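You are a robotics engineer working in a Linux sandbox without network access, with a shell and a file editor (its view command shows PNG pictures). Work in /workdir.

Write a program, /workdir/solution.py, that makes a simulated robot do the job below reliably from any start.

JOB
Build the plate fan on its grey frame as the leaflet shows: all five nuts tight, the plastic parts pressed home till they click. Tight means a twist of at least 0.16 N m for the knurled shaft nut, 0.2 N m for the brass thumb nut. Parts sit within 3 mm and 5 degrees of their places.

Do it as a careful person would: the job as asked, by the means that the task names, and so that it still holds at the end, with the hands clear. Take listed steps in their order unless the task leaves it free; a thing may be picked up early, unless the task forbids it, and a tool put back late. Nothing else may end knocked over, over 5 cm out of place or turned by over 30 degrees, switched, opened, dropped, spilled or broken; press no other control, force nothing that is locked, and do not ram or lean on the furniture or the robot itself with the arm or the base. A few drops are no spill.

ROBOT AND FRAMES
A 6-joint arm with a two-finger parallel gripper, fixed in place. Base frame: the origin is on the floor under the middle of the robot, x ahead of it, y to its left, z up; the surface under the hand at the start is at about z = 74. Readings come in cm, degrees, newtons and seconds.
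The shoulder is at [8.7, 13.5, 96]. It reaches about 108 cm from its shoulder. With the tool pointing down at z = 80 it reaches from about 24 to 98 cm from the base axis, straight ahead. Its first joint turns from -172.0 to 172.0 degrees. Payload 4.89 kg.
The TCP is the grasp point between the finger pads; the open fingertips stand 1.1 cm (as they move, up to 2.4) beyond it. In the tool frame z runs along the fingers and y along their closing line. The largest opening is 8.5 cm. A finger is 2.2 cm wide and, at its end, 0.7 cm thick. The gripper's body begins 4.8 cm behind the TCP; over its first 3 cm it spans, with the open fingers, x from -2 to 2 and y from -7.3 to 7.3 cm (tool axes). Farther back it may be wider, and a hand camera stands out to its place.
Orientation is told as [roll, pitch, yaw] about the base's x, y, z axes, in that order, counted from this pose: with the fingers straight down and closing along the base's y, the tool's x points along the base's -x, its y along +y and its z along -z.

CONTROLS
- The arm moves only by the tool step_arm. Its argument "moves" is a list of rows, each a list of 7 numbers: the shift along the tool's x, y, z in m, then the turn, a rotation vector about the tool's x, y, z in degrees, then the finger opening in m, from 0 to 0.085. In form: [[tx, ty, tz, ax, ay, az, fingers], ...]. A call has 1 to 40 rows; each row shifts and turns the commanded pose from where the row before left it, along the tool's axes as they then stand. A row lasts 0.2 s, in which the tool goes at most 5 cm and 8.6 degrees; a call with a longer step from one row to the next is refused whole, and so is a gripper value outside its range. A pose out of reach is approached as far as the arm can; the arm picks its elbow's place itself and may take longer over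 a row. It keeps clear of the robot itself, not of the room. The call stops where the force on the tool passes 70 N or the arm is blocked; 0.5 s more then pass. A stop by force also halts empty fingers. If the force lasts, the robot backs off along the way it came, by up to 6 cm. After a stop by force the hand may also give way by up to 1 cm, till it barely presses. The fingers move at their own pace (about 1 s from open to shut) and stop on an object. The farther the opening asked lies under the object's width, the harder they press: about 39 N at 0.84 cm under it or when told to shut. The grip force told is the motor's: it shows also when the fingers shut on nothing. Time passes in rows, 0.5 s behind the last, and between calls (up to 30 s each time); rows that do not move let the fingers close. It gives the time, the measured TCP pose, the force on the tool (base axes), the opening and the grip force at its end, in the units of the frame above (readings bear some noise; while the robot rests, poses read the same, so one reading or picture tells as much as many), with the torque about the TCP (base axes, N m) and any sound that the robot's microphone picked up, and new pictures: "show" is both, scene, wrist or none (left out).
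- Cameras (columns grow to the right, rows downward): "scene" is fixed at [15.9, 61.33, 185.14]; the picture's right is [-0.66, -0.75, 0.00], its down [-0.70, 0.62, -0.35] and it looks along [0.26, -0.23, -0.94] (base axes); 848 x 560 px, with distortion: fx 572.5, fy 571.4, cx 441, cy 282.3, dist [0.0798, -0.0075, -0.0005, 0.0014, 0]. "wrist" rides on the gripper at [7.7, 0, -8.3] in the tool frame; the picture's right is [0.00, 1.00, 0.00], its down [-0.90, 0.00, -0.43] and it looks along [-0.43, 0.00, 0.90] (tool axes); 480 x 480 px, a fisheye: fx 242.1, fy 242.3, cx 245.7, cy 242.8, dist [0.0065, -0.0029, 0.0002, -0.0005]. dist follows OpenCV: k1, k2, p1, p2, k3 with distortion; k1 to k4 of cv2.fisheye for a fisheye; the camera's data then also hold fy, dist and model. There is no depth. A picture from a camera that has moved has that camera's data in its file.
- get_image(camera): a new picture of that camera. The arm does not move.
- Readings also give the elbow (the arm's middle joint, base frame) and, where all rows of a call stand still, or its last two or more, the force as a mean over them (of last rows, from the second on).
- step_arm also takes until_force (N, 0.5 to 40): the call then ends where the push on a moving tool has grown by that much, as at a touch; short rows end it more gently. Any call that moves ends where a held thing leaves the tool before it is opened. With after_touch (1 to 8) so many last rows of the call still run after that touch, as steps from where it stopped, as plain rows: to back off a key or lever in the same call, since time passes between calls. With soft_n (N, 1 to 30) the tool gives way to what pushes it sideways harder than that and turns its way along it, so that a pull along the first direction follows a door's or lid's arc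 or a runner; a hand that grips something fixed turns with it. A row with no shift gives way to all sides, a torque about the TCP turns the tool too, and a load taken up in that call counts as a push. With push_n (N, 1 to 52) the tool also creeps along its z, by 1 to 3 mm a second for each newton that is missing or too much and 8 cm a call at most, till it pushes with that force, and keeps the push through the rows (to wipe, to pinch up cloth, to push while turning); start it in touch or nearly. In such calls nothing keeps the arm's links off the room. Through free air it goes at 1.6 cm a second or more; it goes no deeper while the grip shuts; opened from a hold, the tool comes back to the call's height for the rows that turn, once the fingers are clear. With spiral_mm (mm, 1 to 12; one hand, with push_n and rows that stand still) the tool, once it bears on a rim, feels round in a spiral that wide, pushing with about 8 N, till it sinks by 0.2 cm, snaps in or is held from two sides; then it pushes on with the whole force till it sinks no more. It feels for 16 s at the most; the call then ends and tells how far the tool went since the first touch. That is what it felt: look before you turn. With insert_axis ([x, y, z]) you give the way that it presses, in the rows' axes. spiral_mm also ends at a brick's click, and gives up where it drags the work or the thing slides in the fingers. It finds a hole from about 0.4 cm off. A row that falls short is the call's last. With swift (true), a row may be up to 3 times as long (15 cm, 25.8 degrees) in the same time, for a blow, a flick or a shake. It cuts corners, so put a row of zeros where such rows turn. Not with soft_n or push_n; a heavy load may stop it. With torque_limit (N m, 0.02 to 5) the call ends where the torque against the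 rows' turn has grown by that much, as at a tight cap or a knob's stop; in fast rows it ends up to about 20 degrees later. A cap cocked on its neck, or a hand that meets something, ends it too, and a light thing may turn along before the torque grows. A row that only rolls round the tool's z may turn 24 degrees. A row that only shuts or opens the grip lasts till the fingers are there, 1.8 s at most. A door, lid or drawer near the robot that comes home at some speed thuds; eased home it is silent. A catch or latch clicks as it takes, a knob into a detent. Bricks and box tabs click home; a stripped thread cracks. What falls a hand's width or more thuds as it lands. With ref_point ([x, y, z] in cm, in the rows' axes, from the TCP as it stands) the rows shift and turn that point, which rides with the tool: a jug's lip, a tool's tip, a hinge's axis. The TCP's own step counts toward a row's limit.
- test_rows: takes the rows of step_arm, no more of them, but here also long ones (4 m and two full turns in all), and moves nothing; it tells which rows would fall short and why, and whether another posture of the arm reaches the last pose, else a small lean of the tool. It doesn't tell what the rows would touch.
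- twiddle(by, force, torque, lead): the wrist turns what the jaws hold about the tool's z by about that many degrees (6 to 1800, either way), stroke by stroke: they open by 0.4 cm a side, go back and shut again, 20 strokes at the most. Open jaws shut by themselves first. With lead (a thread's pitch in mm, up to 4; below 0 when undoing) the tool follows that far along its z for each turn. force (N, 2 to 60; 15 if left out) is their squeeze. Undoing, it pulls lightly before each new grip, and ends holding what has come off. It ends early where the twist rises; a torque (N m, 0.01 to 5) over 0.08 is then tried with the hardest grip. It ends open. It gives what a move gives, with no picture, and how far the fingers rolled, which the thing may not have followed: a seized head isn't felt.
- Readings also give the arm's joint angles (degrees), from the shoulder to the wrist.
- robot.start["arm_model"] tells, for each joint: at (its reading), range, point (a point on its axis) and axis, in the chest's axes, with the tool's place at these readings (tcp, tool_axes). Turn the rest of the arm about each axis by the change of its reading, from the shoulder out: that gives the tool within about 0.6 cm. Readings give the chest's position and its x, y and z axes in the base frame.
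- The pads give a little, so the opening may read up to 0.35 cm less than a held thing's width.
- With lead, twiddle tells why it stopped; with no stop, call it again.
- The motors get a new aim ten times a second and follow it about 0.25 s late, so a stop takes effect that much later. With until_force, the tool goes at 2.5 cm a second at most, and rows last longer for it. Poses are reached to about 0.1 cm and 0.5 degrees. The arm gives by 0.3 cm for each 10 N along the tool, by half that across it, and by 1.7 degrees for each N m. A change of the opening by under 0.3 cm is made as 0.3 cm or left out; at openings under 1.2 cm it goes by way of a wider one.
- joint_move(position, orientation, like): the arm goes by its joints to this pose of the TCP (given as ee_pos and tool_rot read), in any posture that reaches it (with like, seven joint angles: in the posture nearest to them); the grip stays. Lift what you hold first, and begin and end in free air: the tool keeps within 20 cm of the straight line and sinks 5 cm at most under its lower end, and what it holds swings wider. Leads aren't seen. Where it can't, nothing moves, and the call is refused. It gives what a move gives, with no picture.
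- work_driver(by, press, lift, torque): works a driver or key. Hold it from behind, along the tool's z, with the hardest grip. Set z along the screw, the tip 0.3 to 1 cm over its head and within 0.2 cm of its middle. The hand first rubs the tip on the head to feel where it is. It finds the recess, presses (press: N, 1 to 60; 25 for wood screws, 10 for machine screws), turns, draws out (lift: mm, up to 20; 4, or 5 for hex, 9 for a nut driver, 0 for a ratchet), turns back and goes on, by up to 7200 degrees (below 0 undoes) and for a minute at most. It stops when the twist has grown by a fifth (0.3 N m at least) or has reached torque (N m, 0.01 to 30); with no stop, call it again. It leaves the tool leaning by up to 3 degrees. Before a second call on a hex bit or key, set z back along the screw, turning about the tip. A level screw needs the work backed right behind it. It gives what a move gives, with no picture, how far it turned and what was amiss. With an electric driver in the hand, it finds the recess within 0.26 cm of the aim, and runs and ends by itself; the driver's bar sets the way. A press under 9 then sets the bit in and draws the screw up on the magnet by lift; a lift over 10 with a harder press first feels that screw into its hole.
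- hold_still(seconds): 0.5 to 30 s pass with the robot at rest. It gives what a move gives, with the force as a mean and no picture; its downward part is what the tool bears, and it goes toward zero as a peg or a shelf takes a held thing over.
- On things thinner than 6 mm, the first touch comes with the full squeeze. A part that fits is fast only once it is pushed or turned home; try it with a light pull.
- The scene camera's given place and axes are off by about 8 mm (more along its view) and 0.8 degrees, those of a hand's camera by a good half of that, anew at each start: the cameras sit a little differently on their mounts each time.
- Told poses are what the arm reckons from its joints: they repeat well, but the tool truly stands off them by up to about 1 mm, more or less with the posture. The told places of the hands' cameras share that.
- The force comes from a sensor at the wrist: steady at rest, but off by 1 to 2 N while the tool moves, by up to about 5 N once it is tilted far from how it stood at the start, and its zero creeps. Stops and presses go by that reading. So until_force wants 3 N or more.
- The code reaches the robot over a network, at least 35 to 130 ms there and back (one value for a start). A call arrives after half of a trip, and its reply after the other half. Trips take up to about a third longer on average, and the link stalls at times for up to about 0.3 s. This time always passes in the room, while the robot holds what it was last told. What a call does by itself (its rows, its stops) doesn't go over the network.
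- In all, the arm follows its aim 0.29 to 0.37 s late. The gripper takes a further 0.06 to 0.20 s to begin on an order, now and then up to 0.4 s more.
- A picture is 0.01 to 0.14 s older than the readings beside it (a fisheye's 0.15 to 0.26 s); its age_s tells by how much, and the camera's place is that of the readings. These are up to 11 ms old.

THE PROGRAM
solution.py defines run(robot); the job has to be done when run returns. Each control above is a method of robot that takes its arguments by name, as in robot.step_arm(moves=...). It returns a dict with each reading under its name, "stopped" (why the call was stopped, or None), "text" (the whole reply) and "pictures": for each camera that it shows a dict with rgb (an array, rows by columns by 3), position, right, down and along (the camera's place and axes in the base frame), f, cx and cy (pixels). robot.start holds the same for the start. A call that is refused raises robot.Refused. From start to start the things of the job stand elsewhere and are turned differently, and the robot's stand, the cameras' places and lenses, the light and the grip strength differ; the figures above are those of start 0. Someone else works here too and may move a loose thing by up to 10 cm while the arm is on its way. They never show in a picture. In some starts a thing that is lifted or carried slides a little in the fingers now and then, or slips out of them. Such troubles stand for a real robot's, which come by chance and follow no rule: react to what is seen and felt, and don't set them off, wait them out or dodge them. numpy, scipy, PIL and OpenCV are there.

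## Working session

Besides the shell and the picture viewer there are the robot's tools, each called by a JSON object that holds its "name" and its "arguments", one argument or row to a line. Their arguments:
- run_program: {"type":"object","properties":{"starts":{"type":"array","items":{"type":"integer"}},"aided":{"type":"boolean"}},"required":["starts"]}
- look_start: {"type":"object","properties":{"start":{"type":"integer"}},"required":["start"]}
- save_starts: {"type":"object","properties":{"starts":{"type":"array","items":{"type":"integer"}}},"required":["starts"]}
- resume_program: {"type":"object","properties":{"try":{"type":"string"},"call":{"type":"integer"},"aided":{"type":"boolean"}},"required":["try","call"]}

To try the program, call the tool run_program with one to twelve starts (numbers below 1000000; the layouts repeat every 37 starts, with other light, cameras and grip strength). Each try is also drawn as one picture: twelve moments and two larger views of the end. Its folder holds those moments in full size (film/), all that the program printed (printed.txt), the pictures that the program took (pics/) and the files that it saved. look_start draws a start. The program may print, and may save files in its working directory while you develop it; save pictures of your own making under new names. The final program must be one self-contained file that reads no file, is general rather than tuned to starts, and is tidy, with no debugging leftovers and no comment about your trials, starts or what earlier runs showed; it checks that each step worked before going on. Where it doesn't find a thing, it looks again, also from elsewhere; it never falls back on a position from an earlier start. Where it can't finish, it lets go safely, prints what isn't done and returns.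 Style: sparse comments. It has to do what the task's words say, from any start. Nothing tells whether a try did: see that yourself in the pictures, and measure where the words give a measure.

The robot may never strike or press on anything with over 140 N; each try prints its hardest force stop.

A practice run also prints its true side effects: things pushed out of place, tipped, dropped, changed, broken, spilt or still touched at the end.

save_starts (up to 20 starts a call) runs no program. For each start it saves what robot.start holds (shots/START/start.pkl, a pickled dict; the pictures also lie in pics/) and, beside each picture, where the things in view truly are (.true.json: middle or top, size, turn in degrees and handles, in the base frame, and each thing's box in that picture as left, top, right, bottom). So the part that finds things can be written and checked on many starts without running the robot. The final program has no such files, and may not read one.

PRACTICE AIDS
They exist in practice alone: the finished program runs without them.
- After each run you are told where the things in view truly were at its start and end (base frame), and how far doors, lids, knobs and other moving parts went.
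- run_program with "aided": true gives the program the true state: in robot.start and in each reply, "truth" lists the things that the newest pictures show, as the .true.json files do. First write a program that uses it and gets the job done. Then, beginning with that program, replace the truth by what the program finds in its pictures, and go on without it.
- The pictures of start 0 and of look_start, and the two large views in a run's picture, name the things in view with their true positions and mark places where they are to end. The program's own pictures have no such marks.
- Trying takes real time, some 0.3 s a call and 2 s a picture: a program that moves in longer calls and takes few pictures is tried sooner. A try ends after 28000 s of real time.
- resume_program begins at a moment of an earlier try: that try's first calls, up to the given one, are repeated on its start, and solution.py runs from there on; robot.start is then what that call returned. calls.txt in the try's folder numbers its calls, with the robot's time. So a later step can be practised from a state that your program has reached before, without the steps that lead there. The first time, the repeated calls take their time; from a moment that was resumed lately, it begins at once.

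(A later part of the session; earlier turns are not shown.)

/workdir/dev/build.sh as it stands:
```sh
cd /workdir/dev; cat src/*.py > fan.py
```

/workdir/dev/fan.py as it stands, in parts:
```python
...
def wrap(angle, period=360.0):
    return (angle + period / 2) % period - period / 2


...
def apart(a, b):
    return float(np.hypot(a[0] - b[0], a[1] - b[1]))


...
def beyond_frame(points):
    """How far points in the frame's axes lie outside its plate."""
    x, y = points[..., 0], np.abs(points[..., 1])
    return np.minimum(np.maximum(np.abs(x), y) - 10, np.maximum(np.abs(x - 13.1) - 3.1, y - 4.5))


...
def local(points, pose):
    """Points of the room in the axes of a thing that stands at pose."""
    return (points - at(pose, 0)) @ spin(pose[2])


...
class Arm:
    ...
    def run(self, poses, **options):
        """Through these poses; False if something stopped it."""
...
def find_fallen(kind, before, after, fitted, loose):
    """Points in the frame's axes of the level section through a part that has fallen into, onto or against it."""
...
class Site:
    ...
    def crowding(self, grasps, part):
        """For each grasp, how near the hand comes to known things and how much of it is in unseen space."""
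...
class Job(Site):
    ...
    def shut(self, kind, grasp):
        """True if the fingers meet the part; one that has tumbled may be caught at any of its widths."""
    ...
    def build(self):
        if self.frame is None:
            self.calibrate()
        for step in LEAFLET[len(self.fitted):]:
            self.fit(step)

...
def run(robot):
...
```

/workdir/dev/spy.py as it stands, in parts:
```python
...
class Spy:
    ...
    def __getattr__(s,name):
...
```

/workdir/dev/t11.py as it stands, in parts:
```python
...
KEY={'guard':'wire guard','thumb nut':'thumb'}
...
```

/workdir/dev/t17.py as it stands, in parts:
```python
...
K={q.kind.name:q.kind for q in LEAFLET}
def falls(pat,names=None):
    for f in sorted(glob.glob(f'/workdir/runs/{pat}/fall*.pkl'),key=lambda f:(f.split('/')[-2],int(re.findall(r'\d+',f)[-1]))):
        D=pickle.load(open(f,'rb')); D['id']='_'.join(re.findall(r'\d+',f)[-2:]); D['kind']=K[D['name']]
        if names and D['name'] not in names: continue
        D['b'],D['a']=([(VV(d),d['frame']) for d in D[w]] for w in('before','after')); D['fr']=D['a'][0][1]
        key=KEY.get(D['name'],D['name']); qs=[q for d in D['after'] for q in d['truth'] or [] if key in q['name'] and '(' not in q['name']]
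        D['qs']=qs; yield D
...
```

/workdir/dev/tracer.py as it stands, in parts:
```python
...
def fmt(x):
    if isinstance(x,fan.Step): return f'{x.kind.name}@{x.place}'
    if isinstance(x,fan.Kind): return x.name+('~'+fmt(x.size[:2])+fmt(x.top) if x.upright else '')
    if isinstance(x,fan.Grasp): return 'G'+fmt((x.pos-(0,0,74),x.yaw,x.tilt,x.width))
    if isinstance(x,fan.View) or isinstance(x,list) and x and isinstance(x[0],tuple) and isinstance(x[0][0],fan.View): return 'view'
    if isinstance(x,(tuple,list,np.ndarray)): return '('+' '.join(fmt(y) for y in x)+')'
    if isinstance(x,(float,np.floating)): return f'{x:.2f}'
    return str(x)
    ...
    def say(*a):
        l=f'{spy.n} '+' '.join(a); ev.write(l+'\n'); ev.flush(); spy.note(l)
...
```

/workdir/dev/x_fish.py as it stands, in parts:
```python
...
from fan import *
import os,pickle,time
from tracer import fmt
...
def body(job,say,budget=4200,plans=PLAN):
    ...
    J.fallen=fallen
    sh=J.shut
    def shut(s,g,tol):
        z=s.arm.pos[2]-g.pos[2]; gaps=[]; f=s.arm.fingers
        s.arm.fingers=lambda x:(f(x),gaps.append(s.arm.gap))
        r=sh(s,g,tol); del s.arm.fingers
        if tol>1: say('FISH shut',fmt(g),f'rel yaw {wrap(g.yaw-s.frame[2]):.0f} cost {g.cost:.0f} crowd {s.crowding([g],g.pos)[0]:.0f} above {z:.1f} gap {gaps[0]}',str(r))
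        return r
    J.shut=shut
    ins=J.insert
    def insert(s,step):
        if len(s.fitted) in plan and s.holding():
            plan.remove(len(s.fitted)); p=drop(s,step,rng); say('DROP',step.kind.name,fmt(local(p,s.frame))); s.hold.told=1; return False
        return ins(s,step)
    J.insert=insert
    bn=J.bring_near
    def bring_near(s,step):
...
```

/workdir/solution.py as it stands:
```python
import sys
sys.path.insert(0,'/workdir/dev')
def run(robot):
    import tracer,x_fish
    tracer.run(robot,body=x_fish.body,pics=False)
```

```bash
cd /workdir/dev; cat src/d_site.py
```

```text
class Site:
    """What is known of the bench, and the moves by which the hand looks at it."""

    def __init__(self, robot):
        self.robot, self.arm = robot, Arm(robot)
        wrist = robot.start["pictures"]["wrist"]
        lever = np.subtract(wrist["position"], self.arm.pos)
        self.camera = self.arm.rot.T @ lever
        self.mount = np.r_[np.array([wrist["right"], wrist["down"], wrist["along"]]) @ lever, 0.0, 0.0, 0.0]
        self.frame = self.hold = None
        self.fitted, self.loose, self.grounds, self.upset = [], [], [], set()

    @property
    def hang(self):
        """How far the fingertips or the held part reach below the TCP."""
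        return 3.0 if self.hold is None else -(self.arm.rot @ self.hold.foot)[2]

    @property
    def cruise(self):
        return SAFE + max(self.hang, 3.0)

    def has(self, kind):
        return any(step.kind is kind for step in self.fitted)

    def in_reach(self, points, spare=1.5):
        return self.arm.slack(np.asarray(points) * (1, 1, 0) + (BENCH + SAFE + 5) * UP) > spare

    def lift(self):
        for _ in range(3):
            if self.arm.height < self.cruise - 0.4:
                self.arm.rise(self.cruise - self.arm.height, 1.5)

    def travel(self, pos, yaw, tilt=0.0, exact=False):
        """Up, across and, feeling for anything in the way, down."""
        self.lift()
        above = at(pos, max(self.cruise, pos[2] - BENCH))
        if not self.arm.move(above, yaw, tilt):
            return False
        if above[2] > pos[2] + 0.7 and not self.arm.rise(pos[2] + 0.6 - self.arm.aim[2], 0.5, until_force=6):
            return False
        return self.arm.move(pos, yaw, tilt, exact) if exact or above[2] > pos[2] else True

    def picture(self):
        view = View(self.robot.get_image(camera="wrist")["pictures"]["wrist"], self.arm, self.mount)
        if self.hold is not None:
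            view.usable[self.hold.hides] = 0
        return view

    def scene(self):
        return View(self.robot.get_image(camera="scene")["pictures"]["scene"])

    def look(self, xy, height, yaw=None):
        """A picture with the camera over xy, or as near to that as the arm reaches."""
        arm, out = self.arm, self.arm.outward(xy)
        for yaw, tilt in ((out, 0), (out + 155, 0), (out + 155, 25)) if yaw is None else ((yaw, 0),):
            pos = at(xy, height) - attitude(yaw, tilt) @ self.camera
            pos[2] = max(pos[2], BENCH + self.cruise)
            if arm.slack(pos, yaw, tilt) > 1.5:
                break
        pos = arm.drawn_in(pos, yaw, tilt, 1.5)
        pos[:2] += heading(bearing_of(pos - arm.axis)) * max(25 - apart(pos, arm.axis), 0.0)
        self.travel(pos, arm.outward(pos) - np.clip(arm.roll(pos, yaw), -165, 165), tilt)
        return self.picture()

    def find_frame(self):
        """Where it last stood, else where the scene camera sees it, with the arm swung out of the way."""
        arm, guess = self.arm, self.frame
        openings = 0.0 if self.has(IMPELLER) else 0.7
        for swing in (None, -20, 50, 10, -50, None):
            if guess is not None:
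                view = self.look(guess, 34)
                score, pose = search_frame(view, guess, 14, 0.3, openings)
                if score > 0.48:
                    self.frame = np.array(pose)
                    return view
            if swing is not None:
                self.travel(at(arm.axis[:2] + 40 * heading(swing), 32), swing)
            scene = self.scene()
            middle = scene.pos + scene.axes[2] * (BENCH - scene.pos[2]) / scene.axes[2][2]
            score, pose = search_frame(scene, middle, 50, 0.5, openings)
            guess = pose if score > 0.35 else None
        raise Failed("the frame was not found")

    def calibrate(self):
        for _ in range(3):
            views = [self.find_frame()]
            centre, out = self.frame[:2], self.arm.outward(self.frame)
            views += [self.look(centre, 24.5, out + turn) for turn in (-135, -45, 45, 135)]
            views += [self.look(centre + 9 * heading(out + turn), 28, out) for turn in (-90, 90)]
            poses = [fit_rims(view, frame_rims(), search_frame(view, centre, 2.5, 0.25)[1], free=(0, 1, 2, 3),
                              hidden=behind_frame(()))[0] for view in views]
            mount, frame, met = calibrate(views, poses, self.mount)
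            if met > 0.78:
                self.mount, self.frame = mount, frame
                self.grounds += [Ground(view, frame, 45) for view in views]
                return
        raise Failed("the frame could not be measured")

    def fit_frame(self, view, reaches=(7, 4, 2.5, 1.5)):
        pose, share, met = fit_rims(view, frame_rims(), self.frame, reaches, hidden=behind_frame(self.fitted))
        return pose[:3], share, met

    def measure_frame(self, place):
        """The frame lies loose, so it is measured anew for every part."""
        guarded = self.has(GUARD)
        for _ in range(3):
            xy = placed([*place, 0.0], self.frame) if guarded else self.frame
            out = self.arm.outward(xy)
            yaw = bearing_of(xy[:2] - self.frame[:2]) + 90 if guarded else self.frame[2]
            yaw = out + wrap(yaw - out, 180 if guarded else 90)
            for turn in (0, 90, 180):
                pose, share, met = self.fit_frame(self.look(xy, 24.5, yaw + turn))
                if share > (0.35 if guarded else 0.65) and met > 70:
                    self.frame = pose
                    return
                if share < 0.2:
                    break
            self.frame = self.fit_frame(self.find_frame())[0]
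        raise Failed("the frame could not be measured")

    def frame_views(self):
        """Pictures of the frame from five sides, each with the frame's pose."""
        views = []
        for place, turn in (((1, 0), 90), ((13, 0), 90), ((1, 12), 0), ((-11, 0), 90), ((1, -12), 0)):
            xy = placed([*place, 0.0], self.frame)
            out = self.arm.outward(xy)
            views.append(self.look(xy, 30, out + wrap(self.frame[2] + turn - out, 180)))
        pose, share, _ = max(map(self.fit_frame, views), key=lambda fit: fit[2])
        return [(view, pose if share > 0.35 else self.frame.copy()) for view in views]

    def frame_stayed(self, view, place):
        pose, share, _ = self.fit_frame(view, (3, 2, 1.5))
        return share > 0.27 and apart(*(placed([*place, 0.0], p) for p in (pose, self.frame))) < 0.35

    def note(self, view, centre, half, step):
        kinds = {step.kind for step in LEAFLET[len(self.fitted):]}
        ground = Ground(view, centre, 55)
        finds = [find for find in identify(view, kinds, centre, half, step)
                 if beyond_frame(local(at(find.pose, 0), self.frame)) > 0
                 and (find.likeness > 0.72 or ground.behind(ground.bench, at(find.pose, find.kind.top)))]
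        self.loose += finds
        for kind in kinds & self.upset:
            others = [find for find in self.known() if find.kind is not kind and not find.kind.upright]
            tumbled = strays(view, kind, centre, half, self.silhouettes(view, centre, half + 12, others))
            self.loose += tumbled
            finds += tumbled
        return finds

    def survey(self, spacing, height):
        """Looks from above at everything that lies on the mat, and at whatever those looks bring into sight."""
        self.grounds.append(Ground(self.scene(), self.frame, 75))
        spots = [spot for ground in self.grounds for spot in ground.islands()]
        done = []
        while True:
            spots = [spot for spot in spots if 9 < apart(spot, self.frame) < 70 and apart(spot, self.arm.axis) < 107
                     and all(apart(spot, other) > spacing for other in done)]
            if not spots:
                return
            last = max(spots, key=lambda spot: bearing_of(spot - self.arm.axis[:2]))
            done.append(np.mean([spot for spot in spots if apart(spot, last) < spacing], axis=0))
            view = self.look(done[-1], height)
            self.note(view, done[-1], spacing + 8, 0.0045 * height)
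            self.grounds.append(Ground(view, done[-1], 55))
            spots += self.grounds[-1].islands()

    def known(self):
        """The likeliest finds, one for each place and no more of a kind than are still to be fitted."""
        left, kept = [step.kind for step in LEAFLET[len(self.fitted):]], []
        for find in sorted(self.loose, key=lambda find: -find.likeness):
            if find.sure and find.kind in left and all(apart(find.pose, other.pose) > 1.5 for other in kept):
                kept.append(find)
                left.remove(find.kind)
        return kept + [find for find in self.loose if find.kind.upright and all(apart(find.pose, other.pose) > 2 for other in kept)]

    def relief(self, points, finds):
        """Height of the frame and of these loose parts over points of the bench."""
        x, y, _ = np.moveaxis(local(points, self.frame), -1, 0)
        heights = frame_relief(x, y, self.fitted) * 1.0
        for find in finds:
            x, y, _ = np.moveaxis(local(points, find.pose), -1, 0)
            for mask, height in part_solids(find.kind, x, y):
                heights = np.maximum(heights, mask * height)
        return heights

    def silhouettes(self, view, centre, half, finds):
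        """The pixels in which a view shows the frame or these loose parts."""
        points = lattice(centre, half, 0.15).reshape(-1, 3)
        heights = self.relief(points, finds)
        mask = np.zeros_like(view.usable)
        for level in np.arange(0.0, heights.max(), 0.2):
            cols, rows = np.clip(view.project(points[heights > level] + level * UP).round().astype(int), 0, len(mask) - 1).T
            mask[rows, cols] = 1
        return cv2.dilate(mask, np.ones((5, 5), np.uint8))

    def on_bench(self, points):
        return np.any([ground.behind(ground.bench, points) for ground in self.grounds], axis=0)

    def crowding(self, grasps, part):
        """For each grasp, how near the hand comes to known things and how much of it is in unseen space."""
        leaning = any(grasp.tilt for grasp in grasps)
        points = lattice(part, 32 if leaning else 16, 0.4).reshape(-1, 3)
        heights = self.relief(points, [find for find in self.known() if apart(find.pose, part) > 1.5])
        solid = np.vstack([(points + (heights[:, None] - down) * UP)[heights > down] for down in ((0, 2.5, 5) if leaning else (0,))])
        costs = []
        for grasp in grasps:
            boxes, rot = hand_boxes(grasp.gap), attitude(grasp.yaw, grasp.tilt)
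            near = (solid - grasp.pos) @ rot
            near = near[(np.abs(near[:, :2]) < (12.5, 9.5)).all(1), None]
            aside = np.maximum(boxes[:, 0] - near, near - boxes[:, 1])[..., :2].max(2)
            danger = (np.interp(aside, (-0.6, 0, 0.5, 1.2, 2), (500, 300, 40, 4, 0))
                      * np.interp(boxes[:, 1, 2] - near[..., 2], (-1.5, 0, 0.5, 3), (0, 0.1, 0.5, 1)))
            body = grasp.pos + hand_points(grasp.gap + 1).reshape(-1, 3) * (1.15, 1.1, 1) @ rot.T
            unseen = (~self.on_bench(body[body[:, 2] < BENCH + 17])).sum()
            costs.append(danger.max(initial=0.0) + min(unseen, 100))
        return np.array(costs)

    def easiest(self, grasps, part, limit=np.inf):
        """The least crowded and costly of the grasps that the arm reaches."""
        arm = self.arm
        grasps = [grasp for grasp in grasps if abs(arm.roll(grasp.pos, grasp.yaw)) < 166 and
                  arm.axis[2] + arm.wrist(*grasp.pose)[1] > BENCH + 12 and
                  min(arm.slack(grasp.pos + rise * UP, grasp.yaw, grasp.tilt) for rise in (0, SAFE + 1)) > 1.2]
        crowding = self.crowding(grasps, part)
        for i in np.argsort(crowding + [abs(arm.roll(grasp.pos, grasp.yaw)) / 200 + grasp.cost for grasp in grasps]):
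            if crowding[i] < limit and arm.reaches(*grasps[i].pose):
                return grasps[i]
        return None

    def free_spots(self, kind, near):
        """Places on the bench with room for the part and within the upright hand's reach, the best first."""
        points = lattice(self.frame, 70, 1.0)
        bench = self.on_bench(points)
        room = distance_transform_edt(bench & (self.relief(points, self.known()) == 0))
        out = np.linalg.norm(points[..., :2] - self.arm.axis[:2], axis=2)
        costs = (np.linalg.norm(points[..., :2] - near[:2], axis=2) + 2 * np.abs(out - np.clip(out, 52, 70))
                 - 8 * np.minimum(room, kind.bulk + 6) - 4 * np.minimum(distance_transform_edt(bench), 14))
        usable = self.in_reach(points, 4) & (out > 38) & (room > kind.bulk + 1)
        spots = points[usable][np.argsort(costs[usable])]
        while len(spots):
            yield spots[0]
            spots = spots[np.linalg.norm(spots - spots[0], axis=1) > 5]

    def is_bare(self, spot, radius):
        ground = Ground(self.look(spot, 23 + radius), spot, radius + 3)
        patch = lattice(spot, radius, 0.3).reshape(-1, 3)
        patch = patch[np.linalg.norm(patch - spot, axis=1) < radius]
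        return (~ground.behind(ground.mat, patch)).sum() < 2 + 0.01 * len(patch)
```

```bash
cd /workdir/dev; cat src/e_job.py; cat tracer.py; cat ev.py
```

```text
class Job(Site):
    def locate(self, kind):
        """A loose part of this kind, measured from straight above: its shape as it lies, and its pose."""
        for spacing, height in ((16, 36), (11, 31), (8, 27), (None, None)):
            for _ in range(12):
                guesses = [find for find in self.loose if kind in (find.kind, find.kind.upright)]
                if not guesses:
                    break
                xy = max(guesses, key=lambda find: find.rank).pose
                view = self.look(xy, 24)
                self.loose = [find for find in self.loose if apart(find.pose, xy) > 9]
                finds = [find for find in self.note(view, xy, 13, 0.1)
                         if apart(find.pose, xy) < 2.5 and kind in (find.kind, find.kind.upright)]
                for find in finds:
                    if find.kind.upright:
                        return find.kind, np.array(find.pose)
                    if find.sure or kind in self.upset and not find.rival:
                        find.pose, share = fit_part(view, kind, find.pose)
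                        if share > (0.35 if find.sure else 0.6) and (kind not in self.upset or self.stands(kind, find.pose, view)):
                            return kind, find.pose
                self.loose = [find for find in self.loose if find not in finds]
            if spacing:
                if spacing < 10:
                    self.upset.add(kind)
                self.survey(spacing, height)
        raise Failed(f"no {kind.name} was found")

    def feel_top(self, kind, lowest):
        """Sets the fingertips on the top of the part below them and gives its foot's height."""
        gap = 4.5 if kind is IMPELLER else 0.0 if kind.square or kind is CAP else 0.7 * kind.width
        length = kind.height + tip_length(gap)
        self.arm.fingers(gap)
        self.arm.rise(lowest + length - self.arm.height, 0.15, until_force=4)
        return self.arm.height - length

    def stands(self, kind, pose, view):
        """Whether a part that may have tumbled is the right way up, by its height and the marks on its top."""
        if kind in (GUARD, IMPELLER):
            return True
        grasp = self.plan_grasp(kind, pose)
        if grasp.tilt:
            return True
        self.arm.fingers(grasp.gap)
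        self.travel(at(pose, max(kind.size) + 3.0), grasp.yaw, exact=True)
        if kind in (BLOCK, CAPACITOR) and max(marked(seen, kind, pose) for seen in (view, self.picture())) < 0.3:
            return False
        return -0.22 < self.feel_top(kind, -0.5) < 0.35

    def plan_grasp(self, kind, pose, foot=0.0):
        """Where the upright hand cannot get at a part, it leans."""
        for tilts, limit in (((0,), 150), ((0, 15, 25, 35, 45), np.inf)):
            grasps = [Grasp.over(pose, foot + kind.tips, pose[2] + turn, tilt, width, cost=tilt and 100 + tilt)
                      for tilt in tilts for turn, width in kind.sides() if width < kind.width + 0.1 or tilt and width < 7]
            grasp = self.easiest(grasps, pose, limit)
            if grasp:
                return grasp
        raise Failed(f"the {kind.name} lies out of reach")

    def plan_roll(self, kind, pose):
        """A grasp that leans toward the camera, with the fingertips clear of the side that is to go down."""
        grasps = []
        for yaw in (pose[2], pose[2] + 180):
            tips = at(pose[:2] + min(kind.size[0] / 2 - 1.1, 0.55) * heading(yaw), kind.tips + 0.55)
            if abs(self.arm.roll(tips, yaw)) < 100:
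                grasps.append(Grasp(tips - tip_length(kind.width) * attitude(yaw, -30)[:, 2], yaw, -30, kind.width))
        return self.easiest(grasps, pose, 150)

    def plan_set_down(self, kind, pose, grasp, roll):
        """Where and how a part so taken goes back on the bench: rolled a quarter turn, or else where it is easier to take."""
        foot = at(pose, 0) + roll * np.r_[kind.size[0] * heading(grasp.yaw), kind.top] / 2
        foot = attitude(grasp.yaw, grasp.tilt).T @ (foot - grasp.pos)
        tilt, turn = grasp.tilt + 90 * roll, pose[2] - grasp.yaw
        for spot in self.free_spots(kind, pose):
            out = self.arm.outward(spot)
            yaws = out + (np.arange(-60, 61, 15) if roll else np.arange(-165, 166, 15))
            to_roll = kind.upright and not roll
            if to_roll:
                yaws = yaws[np.abs(wrap(yaws + turn - out, 180)) < 35]
            down = self.easiest([Grasp(spot - attitude(yaw, tilt) @ foot, yaw, tilt, grasp.width) for yaw in yaws], spot, 100)
            if down and (not to_roll or self.plan_roll(kind, np.r_[spot[:2], down.yaw + turn])) and self.is_bare(spot, kind.bulk + 1):
                return down
        raise Failed(f"no room was found to set the {kind.name} down")

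    def hover(self, kind, grasp):
        self.lift()
        self.arm.fingers(grasp.gap)
        return self.travel(grasp.pos + (kind.height - kind.tips + 0.8) * UP, grasp.yaw, grasp.tilt, exact=True)

    def shut(self, kind, grasp):
        """True if the fingers meet the part; one that has tumbled may be caught at any of its widths."""
        least, most = grasp.width - 0.35, grasp.width + 0.35
        if kind.upright:
            least, most = max(0.8, 0.6 * min(kind.upright.size)), grasp.gap - 0.2
        self.arm.fingers(least - 1.15)
        if least < self.arm.gap < most:
            return True
        self.arm.fingers(grasp.gap)
        return False

    def close_on(self, kind, grasp):
        return self.arm.rise(grasp.pos[2] - self.arm.pos[2], 0.3, until_force=5) and self.shut(kind, grasp)

    def grasp(self, kind, pose, grasp):
        if not self.hover(kind, grasp):
            return False
        if not kind.upright:
            seen, share = fit_part(self.picture(), kind, pose, (5, 3, 2, 1.5))
            if share < 0.25 or apart(seen, pose) > (0.5 if grasp.tilt else 0.25):
                return False
        if not self.close_on(kind, grasp):
            return False
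        self.hold = Hold(kind, pose, grasp, self.arm, self.picture())
        self.loose = [find for find in self.loose if apart(find.pose, pose) > 2]
        self.lift()
        return True

    def holding(self):
        return abs(self.arm.gap - self.hold.gap) < 0.5

    def let_go(self):
        self.arm.fingers(max(self.hold.gap, self.hold.grasp.width) + 1.0)
        self.hold = None

    def put_down(self, grasp=None):
        """Sets the held part on the bench, by default back where it was; False if it has slipped out."""
        hold, grasp = self.hold, grasp or self.hold.grasp
        if self.holding() and self.travel(grasp.pos + 4.5 * UP, grasp.yaw, grasp.tilt):
            self.arm.rise(-7.0, 0.18, until_force=4)
        kind, held = hold.kind.upright or hold.kind, self.holding()
        self.upset.add(kind)
        self.loose += [Find(kind, (*xy[:2], 0.0), 1.0) for xy in [self.arm.pos] + [hold.source] * (not held)]
        self.let_go()
        self.lift()
        return held

    def pick(self, kind):
        """A tumbled part is first rolled upright, and a far one set down where the upright hand gets at it."""
        for _ in range(14):
            shape, pose = self.locate(kind)
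            roll = self.plan_roll(shape, pose) if shape.upright else None
            grasp = roll or self.plan_grasp(shape, pose)
            down = self.plan_set_down(shape, pose, grasp, grasp is roll) if grasp.tilt or shape.upright else None
            if not self.grasp(shape, pose, grasp):
                self.upset.add(kind)
            elif down is None:
                return True
            elif not self.put_down(down):
                return False
        raise Failed(f"the {kind.name} could not be picked up")

    def slide_frame(self, shift):
        """Slides the frame over the mat, held by its shaft or the topmost part on that."""
        stack = [(done.kind, done.home) for done in self.fitted if done.place == SHAFT and done.kind is not STATOR]
        kind, foot = stack[-1] if stack else (SPINDLE, 0.0)
        grasp = self.plan_grasp(kind, self.frame, foot)
        if self.hover(kind, grasp) and self.close_on(kind, grasp):
            start = self.arm.pos
            self.arm.shift(shift, 0.3, until_force=30)
            self.frame = self.frame + (self.arm.pos - start) * (1, 1, 0)
            self.arm.fingers(grasp.gap)

    def fallen(self, kind, before):
        """A part that lies in, on or against the frame: its shape, its pose and the grasps for it."""
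        after = self.frame_views()
        self.frame = after[0][1]
        if kind in (IMPELLER, GUARD):
            hub = find_hub(kind, before, after)
            return hub and (kind, np.r_[hub[0][:2], 0.0], hub_grasps(kind, *hub))
        section = find_fallen(kind, before, after, self.fitted, [find for find in self.known() if not find.kind.upright])
        if section is None:
            return None
        x, y, z = section.mean(0)
        floor = frame_relief(x, y, self.fitted)
        section = placed(section, self.frame)
        find = outlined(kind, section[:, :2])
        return find.kind, np.array(find.pose), pinches(section, max(z - 1.3, floor * (floor < z - 0.5) + 0.12))

    def take_out(self, kind, pose, grasp):
        """The hand goes as deep as it can; if what it then holds does not come freely, it lets go."""
        arm = self.arm
        down = self.plan_set_down(kind, pose, Grasp.over(pose, kind.tips, grasp.yaw, 0.0, grasp.width), False)
        arm.fingers(grasp.gap)
        self.travel(at(grasp.pos, SAFE + 8), grasp.yaw, grasp.tilt, exact=True)
        if arm.rise(grasp.pos[2] + 1.5 - arm.pos[2], 0.35, until_force=6):
            arm.rise(grasp.pos[2] - arm.pos[2], 0.1, until_force=5)
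        if arm.pos[2] > grasp.pos[2] + 2.5 or not self.shut(kind, grasp):
            return
        self.hold, start = Hold(kind, pose, grasp, arm, self.picture()), arm.height
        arm.rise(0.7, 0.2)
        arm.rise(SAFE, 0.35, until_force=10)
        if arm.height > start + SAFE - 1:
            self.put_down(down)
        else:
            arm.rise(start - arm.height, 0.3, until_force=15)
            self.let_go()

    def fish(self, kind, before):
        """Takes a part that has slipped into or onto the frame out again, and sets it on the mat."""
        tried = []
        for _ in range(12):
            fallen = self.fallen(kind, before)
            if fallen is None:
                return
            shape, pose, grasps = fallen
            for grasp in grasps:
                grasp.cost += 80 * sum(abs(wrap(grasp.yaw - old.yaw, 180)) < 25 and abs(grasp.tilt) == abs(old.tilt) for old in tried)
            grasp = self.easiest(grasps, pose)
            if grasp is None:
                return
            # Under the ring's wall there is no room for the fingers, so the frame is slid till the part lies between two spokes.
            place = local(at(pose, 0), self.frame)
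            aside = place - 3.55 * np.sign(place) * (1, 1, 0)
            if (kind in (BEARING, SPACER, NUT) and 3 < apart(place, SHAFT) < 8 and np.linalg.norm(aside) > 0.6
                    and (tried or self.crowding([grasp], pose)[0] > 80)):
                self.slide_frame(spin(self.frame[2]) @ aside)
            else:
                tried.append(grasp)
                self.take_out(shape, pose, grasp)

    def way_nearer(self, places):
        """The shortest slide of the frame over bare mat that brings these places on it into reach."""
        home = bearing_of(self.arm.axis[:2] - self.frame[:2])
        grounds = [Ground(self.look(self.frame[:2] + 17 * heading(home + turn), 30), self.frame, 48) for turn in (-80, 0, 80)]
        points = lattice(self.frame, 42, 0.5).reshape(-1, 3)
        points = points[~np.any([ground.behind(ground.mat, points) for ground in grounds], axis=0)]
        points = points[beyond_frame(local(points, self.frame)) > 0.7]
        weights = np.where(self.on_bench(points), 1.0, 10.0)
        ways = []
        for turn in range(-80, 81, 8):
            swept = np.zeros(len(points), bool)
            for length in range(1, 26):
                shift = length * np.r_[heading(home + turn), 0.0]
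                swept |= beyond_frame(local(points - shift, self.frame)) < min(0.2 * length, 2.0)
                if self.in_reach(placed(places, self.frame) + shift, 2.5).all():
                    ways.append((length + 3 * weights[swept].sum(), shift))
                    break
        if not ways:
            raise Failed("the frame stands out of reach")
        return min(ways, key=lambda way: way[0])[1]

    def bring_near(self, step):
        """Slides the frame, held at its axis, until the upright hand reaches the step's seat."""
        places = [(*place, 0.0) for place in (STUDS if step.place in STUDS else [step.place])]
        for _ in range(4):
            self.measure_frame(step.place)
            if self.in_reach(placed(places, self.frame), 1.0).all():
                return
            shift = self.way_nearer(places)
            self.measure_frame(SHAFT)
            self.slide_frame(shift)
        raise Failed("the frame could not be brought into reach")

    def seat_yaw(self, step):
        period = step.kind.period or 90
        out = self.arm.outward(placed([*step.place, 0.0], self.frame))
        return out + wrap(self.frame[2] - self.hold.turn - out, period)

    def seat(self, step, foot):
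        """The TCP's place and yaw that hold the part over its seat, with its foot at this height."""
        yaw = self.seat_yaw(step)
        return placed([*step.place, foot], self.frame) - attitude(yaw) @ self.hold.foot, yaw

    def lower(self, step):
        """Down until the part rests; where it hangs on an edge, the hand pushes lightly, then feels for the hole."""
        arm = self.arm
        if step.snug < step.clear - 1:
            if arm.rise(step.snug + 0.9 + self.hang - arm.height, 0.3, until_force=4):
                arm.move(*self.seat(step, step.snug + 0.3), exact=True)
        stalls = 0
        while stalls < 3 and self.holding():
            before = arm.height
            arm.rise(step.rest - 0.3 + self.hang - arm.height, 0.15, until_force=4)
            if arm.height - self.hang < step.rest + 0.2:
                arm.stay(3, push_n=5)
                return arm.height - self.hang > step.home - 0.18 and self.holding()
            if before - arm.height < 0.1:
                stalls += 1
                if stalls == 1:
                    arm.stay(4, push_n=8)
                elif stalls == 2:
                    arm.stay(4, push_n=8, spiral_mm=2.5)
        return False

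    def insert(self, step):
        self.arm.heard = ""
        for _ in range(2):
            if self.holding() and self.travel(*self.seat(step, step.clear + 0.6), exact=True):
                view = self.picture()
                if not self.holding() or self.hold.slide(view) > 1 or not self.frame_stayed(view, step.place):
                    return False
                if self.lower(step):
                    return True
            if self.holding() and step.kind is not GUARD:
                self.measure_frame(step.place)
        return False

    def press(self, step):
        arm = self.arm
        self.let_go()
        arm.rise(step.kind.height - step.kind.tips + 0.9, 1.0)
        self.feel_top(step.kind, step.home - 0.4)
        for force in range(8, 37, 4):
            if "snap" in arm.heard or "click" in arm.heard:
                return
            arm.stay(5, push_n=force)
        if "snap" not in arm.heard and "click" not in arm.heard:
            raise Failed(f"the {step.kind.name} did not click")

    def tighten(self, step):
        arm = self.arm
        self.hold = None
        for _ in range(7):
            reply = arm.take(self.robot.twiddle(by=1800, lead=step.pitch, torque=step.twist))
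            arm.grip = arm.gap
            if "rose to the torque" in reply["text"]:
                arm.rise(step.kind.height + 1.0, 1.0)
                if self.feel_top(step.kind, step.home - 0.4) < step.home + 0.25:
                    return
                break
        raise Failed(f"the {step.kind.name} did not go tight on its seat")

    def fit(self, step):
        before = None
        for _ in range(10):
            self.bring_near(step)
            before = before or self.frame_views()
            picked = self.pick(step.kind)
            if picked and self.insert(step):
                break
            if not picked or not self.put_down():
                self.fish(step.kind, before)
        else:
            raise Failed(f"the {step.kind.name} did not go onto its seat")
        if step.pressed:
            self.press(step)
        elif step.pitch:
            self.tighten(step)
        else:
            self.let_go()
        self.lift()
        self.fitted.append(step)

    def build(self):
        if self.frame is None:
            self.calibrate()
        for step in LEAFLET[len(self.fitted):]:
            self.fit(step)

    def withdraw(self):
        try:
            if self.hold is not None:
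                self.put_down()
            self.lift()
            self.arm.rise(8.0, 2.0)
        except self.robot.Refused as trouble:
            print(f"The hand could not be drawn back: {trouble}")


def run(robot):
    job = Job(robot)
    try:
        job.build()
    except Exception as trouble:
        left = ", ".join(step.kind.name for step in LEAFLET[len(job.fitted):])
        print(f"Stopped: {trouble}. Not fitted: {left}.")
    else:
        print("The fan is built.")
    job.withdraw()
import pickle,time,os,sys,numpy as np
import fan
from spy import Spy
def fmt(x):
    if isinstance(x,fan.Step): return f'{x.kind.name}@{x.place}'
    if isinstance(x,fan.Kind): return x.name+('~'+fmt(x.size[:2])+fmt(x.top) if x.upright else '')
    if isinstance(x,fan.Grasp): return 'G'+fmt((x.pos-(0,0,74),x.yaw,x.tilt,x.width))
    if isinstance(x,fan.View) or isinstance(x,list) and x and isinstance(x[0],tuple) and isinstance(x[0][0],fan.View): return 'view'
    if isinstance(x,(tuple,list,np.ndarray)): return '('+' '.join(fmt(y) for y in x)+')'
    if isinstance(x,(float,np.floating)): return f'{x:.2f}'
    return str(x)
def run(robot,state=None,body=None,pics=True):
    spy=Spy(robot); t0=time.time(); ev=open('events.txt','w'); jobs=[]
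    def say(*a):
        l=f'{spy.n} '+' '.join(a); ev.write(l+'\n'); ev.flush(); spy.note(l)
    def hook(cls,name,extra=None):
        fn=getattr(cls,name)
        def w(self,*a,**k):
            try: r=fn(self,*a,**k)
            except Exception as e: say(name,*map(fmt,a),'RAISED',repr(e)); raise
            say(name,*map(fmt,a),'->',fmt(r),extra(self,r) if extra else ''); return r
        setattr(cls,name,w)
    J=fan.Job
    for n in ('locate','plan_set_down','is_bare','put_down','insert','feel_top','survey','way_nearer','recover','plan_grasp','close_on','frame_stayed','stands','plan_roll','fish'):
        if hasattr(J,n): hook(J,n)
    hook(J,'grasp',lambda s,r:f'gap {s.arm.gap} yaw {s.arm.yaw:.0f} tilt {s.arm.tilt:.0f} '+(fmt(s.hold.foot) if s.hold else ''))
    hook(J,'lower',lambda s,r:f'foot {s.arm.height-s.hang:.2f} F {s.arm.reply["contact_force"]}')
    hook(J,'fit_frame',lambda s,r:'d'+fmt(r[0][:3]-s.frame)); hook(fan.Hold,'slide')
    hook(J,'calibrate',lambda s,r:fmt(s.mount)+fmt(s.frame)); hook(J,'find_frame',lambda s,r:fmt(s.frame))
    hook(J,'press',lambda s,r:f'F {s.arm.reply["contact_force"]} h {s.arm.height:.2f} {s.arm.heard}'); hook(J,'tighten')
    fp=fan.fit_part
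    def fit_part(view,kind,pose,*a):
        r=fp(view,kind,pose,*a); say('fit_part',kind.name,'d'+fmt(r[0]-pose),fmt(r[1])); return r
    fan.fit_part=fit_part
    pic=J.picture
    def picture(s):
        v=pic(s); tag=sys._getframe(1).f_code.co_name
        if tag=='look': tag=sys._getframe(2).f_code.co_name.strip('<>')
        if pics: pickle.dump(dict(tag=tag,cam=v.picture,ee=s.arm.pos,rot=s.arm.rot,gap=s.arm.gap,mount=s.mount,frame=s.frame,n=len(s.fitted),truth=spy.last.get('truth')),open(f'p{spy.n:04d}_{tag}.pkl','wb'))
        return v
    J.picture=picture
    holding=J.holding
    def holding2(s):
        r=holding(s)
        if not r and not getattr(s.hold,'told',0):
            s.hold.told=1; o=spy.get_image(camera='wrist'); key={'shaft nut':'shaft nut','thumb nut':'thumb'}.get(s.hold.kind.name,s.hold.kind.name)
            pickle.dump(dict(tag='slip',cam=o['pictures']['wrist'],ee=s.arm.pos,rot=s.arm.rot,gap=s.arm.gap,mount=s.mount,frame=s.frame,n=len(s.fitted),truth=o.get('truth')),open(f'p{spy.n:04d}_slip.pkl','wb'))
            say('SLIP False',s.hold.kind.name,'tcp',fmt(s.arm.pos-(0,0,74)),'src',fmt(s.hold.source),str([(q['centre'],q['tilt']) for q in o.get('truth',[]) if key in q['name']]))
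        return r
    J.holding=holding2
    fit=J.fit
    def fit2(s,step):
        fit(s,step); say('DONE',fmt(step),f'real {time.time()-t0:.0f}s cpu {time.process_time():.0f}s')
        pickle.dump(dict(mount=s.mount,frame=s.frame,n=len(s.fitted),loose=[(f.kind.name,f.pose,f.likeness,f.rival) for f in s.loose if not f.kind.upright],grounds=s.grounds,camera=s.camera),open(f'state{spy.n}.pkl','wb'))
    J.fit=fit2
    init=J.__init__
    def init2(s,r):
        if state:
            st=pickle.load(open(state,'rb')); K={q.kind.name:q.kind for q in fan.LEAFLET}
            s.robot=r; s.arm=fan.Arm(r); s.hold=None; s.upset=set()
            s.mount,s.frame,s.grounds,s.camera=st['mount'],st['frame'],st['grounds'],st['camera']; s.fitted=list(fan.LEAFLET[:st['n']]); s.loose=[fan.Find(K[a],*b) for a,*b in st['loose']]
        else: init(s,r)
    J.__init__=init2
    if body: body(J(spy),say)
    else: fan.run(spy)
    print(f'real {time.time()-t0:.0f}s')
import sys,glob,re
# anomalies in the events of a run
for d in sorted(glob.glob(f'/workdir/runs/{sys.argv[1]}*')):
    L=open(d+'/events.txt').read().split('\n'); print('==',d.split('/')[-1],sum('DONE' in l for l in L),'done',[l for l in L if 'DONE' in l][-1:][0].split('real')[1] if any('DONE' in l for l in L) else '')
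    skip=sys.argv[2] if len(sys.argv)>2 else '@@@'
    for l in L:
        w=l.split()
        if len(w)<2: continue
        if re.search(skip,l): break
        bad='False' in l or 'RAISED' in l or w[1] in('put_down','way_nearer','recover') or (w[1]=='slide' and w[-1]!='0') or (w[1] in('survey','find_frame') and int(w[0])>80)
        if w[1]=='fit_frame':
            m=re.search(r'\) ([\d.]+) (\d+)\) d\((\S+) (\S+) (\S+)\)',l); sh,met,dx,dy,dt=map(float,m.groups()); n=sum('DONE' in q for q in L[:L.index(l)])
            bad=sh<(0.4 if n>=15 else 0.65) or abs(dx)>.12 or abs(dy)>.12 or abs(dt)>.6
        if w[1]=='fit_part': bad=float(w[-1])<0.5
        if bad: print('  ',l[:150])
```

```bash
cd /workdir/dev; cat t17.py; cat spy.py; cat ed.py; nproc; ls ../runs/024*/fall*.pkl | wc -l
```

```text
from t11 import *
import re
K={q.kind.name:q.kind for q in LEAFLET}
def falls(pat,names=None):
    for f in sorted(glob.glob(f'/workdir/runs/{pat}/fall*.pkl'),key=lambda f:(f.split('/')[-2],int(re.findall(r'\d+',f)[-1]))):
        D=pickle.load(open(f,'rb')); D['id']='_'.join(re.findall(r'\d+',f)[-2:]); D['kind']=K[D['name']]
        if names and D['name'] not in names: continue
        D['b'],D['a']=([(VV(d),d['frame']) for d in D[w]] for w in('before','after')); D['fr']=D['a'][0][1]
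        key=KEY.get(D['name'],D['name']); qs=[q for d in D['after'] for q in d['truth'] or [] if key in q['name'] and '(' not in q['name']]
        D['qs']=qs; yield D
if __name__=='__main__':
  for D in falls('024*',('guard','impeller')):
    kind=D['kind']; h=find_hub(kind,D['b'],D['a']); q=[q for q in D['qs'] if 'sleeve' not in q['name']]; q=q[0] if q else None
    if h: print(D['id'],kind.name,(h[0]-h[1]*kind.top/2-q['centre']).round(1),round(np.degrees(np.arccos(h[1][2]))),q['tilt'])
import numpy as np,time,pickle
class Spy:
    """logs every call into log.txt"""
    def __init__(s,r):
        s.r=r; s.start=r.start; s.Refused=r.Refused; s.n=0; s.f=open('log.txt','w'); s.truth={}; s.last=None; s.t0=time.time()
    def note(s,*a):
        s.f.write('# '+' '.join(str(x) for x in a)+'\n'); s.f.flush()
    def __getattr__(s,name):
        fn=getattr(s.r,name)
        def call(**k):
            o=fn(**k); s.n+=1; s.last=o
            kk={a:b for a,b in k.items() if a!='moves'}
            l=f"{s.n} {name[:4]} {len(k['moves']) if 'moves' in k else ''} {kk if kk else ''}"
            if 'ee_pos' in o:
                p=np.array(o['ee_pos'])-(0,0,74)
                l+=f" p{p.round(2).tolist()} r{np.round(o['tool_rot'],1).tolist()} F{np.round(o.get('mean force',o['contact_force']),1).tolist()} M{np.round(o['moment'],2).tolist()} g{o['finger_gap']}/{o['grasp_force']}"
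                ex=[x for x in o['text'].split('\n') if not x.startswith(('time','ee_pos','tool_rot','contact_force','moment','finger_gap','grasp_force','joint angles','elbow','chest','mean force','truth'))]
                if ex: l+=' | '+' | '.join(ex)[:400]
            s.f.write(l+'\n'); s.f.flush()
            if 'truth' in o and name=='get_image': s.seen=o['truth']
            return o
        return call
def sub(f,a,b):
    f='/workdir/dev/src/'+f; s=open(f).read(); assert s.count(a)==1,(f,a,s.count(a)); open(f,'w').write(s.replace(a,b))
def between(f,a,b,new):
    f='/workdir/dev/src/'+f; s=open(f).read(); assert s.count(a)==1,(f,a,s.count(a)); i=s.index(a); j=s.index(b,i) if b else len(s); open(f,'w').write(s[:i]+new+s[j:])
A,M,B,C,D,J='a_head.py','a_models.py','b_arm.py','c_view.py','d_site.py','e_job.py'
2
160
```

```bash
cd /workdir/dev; cat > t18.py <<'X'
from t17 import *
import sys
class F: 
    def __init__(s,k,p): s.kind=k; s.pose=p
for D in falls('024*',[k for k in K if k not in('guard','impeller')]):
    kind=D['kind']; fitted=list(LEAFLET[:D['stage']]); fr=D['fr']
    tr={tuple(local(np.array(q['centre']),fr).round(1))+(q['tilt'],) for q in D['qs']}
    tr=[t for t in tr if beyond_frame(np.array(t))<4 and not any(s.kind is kind and apart(s.place,t)<0.3 for s in fitted)]
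    loose=[]
    for d in D['before']:
        for q in d['truth'] or []:
            for n,k in K.items():
                if KEY.get(n,n) in q['name'] and k is not kind and beyond_frame(local(np.array(q['centre']),fr))>0 and '(' not in q['name']: loose.append(F(k,(*q['centre'][:2],0)))
    s=find_fallen(kind,D['b'],D['a'],fitted,loose)
    if s is None and not tr: continue
    m=s.mean(0) if s is not None else None
    e=min([apart(m,t) for t in tr]) if tr and m is not None else None
    if e is None or e>0.45: print(D['id'],kind.name,None if m is None else m.round(1),[tuple(map(float,t)) for t in tr],None if e is None else round(e,1))
X
time python3 t18.py 2>&1 | tail -40
```

```text
185_572 bearing [ 4.6 -2.6  1.7] [(-1.4, 0.8, 3.7, 180.0), (4.2, -1.9, 0.5, 180.0)] 0.8
185_597 bearing [ 4.6 -2.6  1.7] [(-1.4, 0.8, 3.7, 180.0), (4.2, -1.9, 0.5, 180.0)] 0.8
186_81 stator None [(12.9, -12.4, 1.2, 0.0)] None
186_111 stator None [(12.9, -12.3, 1.2, 0.0)] None
188_331 rotor [3.4 3.2 5.1] [(2.9, 2.8, 6.4, 36.0)] 0.7
188_557 shaft nut [ 2.4 -5.2  1.1] [] None
188_583 shaft nut [ 2.4 -5.3  0.9] [] None
188_609 shaft nut [ 2.4 -5.3  1.1] [] None
191_518 terminal block None [(19.1, 0.0, 0.9, 90.0)] None
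193_597 sleeve [12.4  5.5  0.7] [(12.5, 6.0, 0.8, 90.0)] 0.5
193_621 sleeve [12.5  5.5  0.5] [(12.5, 6.0, 0.8, 90.0)] 0.5
193_896 sleeve None [(-13.2, -4.5, 0.8, 90.0)] None
195_1132 thumb nut [ 6.3 11.2  1.1] [] None
196_1075 thumb nut [-0.3 -3.2 11.1] [] None
196_1169 thumb nut [11.2  7.   0.9] [] None
196_1380 thumb nut [-12.2  -8.7   0.9] [] None
real	5m1.890s
user	4m50.714s
sys	0m17.354s
```

```bash
cd /workdir/dev; cat > traced.sh <<'X'
#!/bin/sh
# self-contained program with the tracer appended
cd /workdir/dev; sh build.sh
python3 - <<'Y'
f=open('fan.py').read().replace('def run(robot):','def run_job(robot):')
t=open('tracer.py').read().replace('import fan\n','class _NS:\n    def __getattr__(s,n): return globals()[n]\n    def __setattr__(s,n,v): globals()[n]=v\nfan=_NS()\n').replace('from spy import Spy\n',open('spy.py').read()).replace('fan.run(spy)','run_job(spy)')
open('../solution.py','w').write(f+'\n\n'+t)
Y
X
sh traced.sh; python3 -c "
import ast;ast.parse(open('/workdir/solution.py').read())"; tail -5 ../solution.py; df -h /workdir | tail -1; du -sh ../runs
python3 - <<'X'
s=open('x_fish.py').read()
a=s.index("    def shut(s,g,tol):"); b=s.index("    J.shut=shut")
s=s[:a]+'''    def shut(s,kind,g):
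        z=s.arm.pos[2]-g.pos[2]; gaps=[]; f=s.arm.fingers
        s.arm.fingers=lambda x:(f(x),gaps.append(s.arm.gap))
        r=sh(s,kind,g); del s.arm.fingers
        if sys._getframe(1).f_code.co_name=='take_out': say('FISH shut',fmt(g),f'rel yaw {wrap(g.yaw-s.frame[2]):.0f} cost {g.cost:.0f} crowd {s.crowding([g],g.pos)[0]:.0f} above {z:.1f} gap {gaps[0]}',str(r))
        return r
    sf=J.slide_frame
    def slide_frame(s,shift):
        f0=s.frame.copy(); sf(s,shift); say('FISH slide',fmt(shift),'went',fmt(s.frame-f0))
    J.slide_frame=slide_frame
'''+s[b:]
s=s.replace('import os,pickle,time','import os,pickle,time,sys')
open('x_fish.py','w').write(s)
X
```

```text
        else: init(s,r)
    J.__init__=init2
    if body: body(J(spy),say)
    else: run_job(spy)
    print(f'real {time.time()-t0:.0f}s')
/dev/vda        252G   14G   68G  18% /
13G	../runs
```

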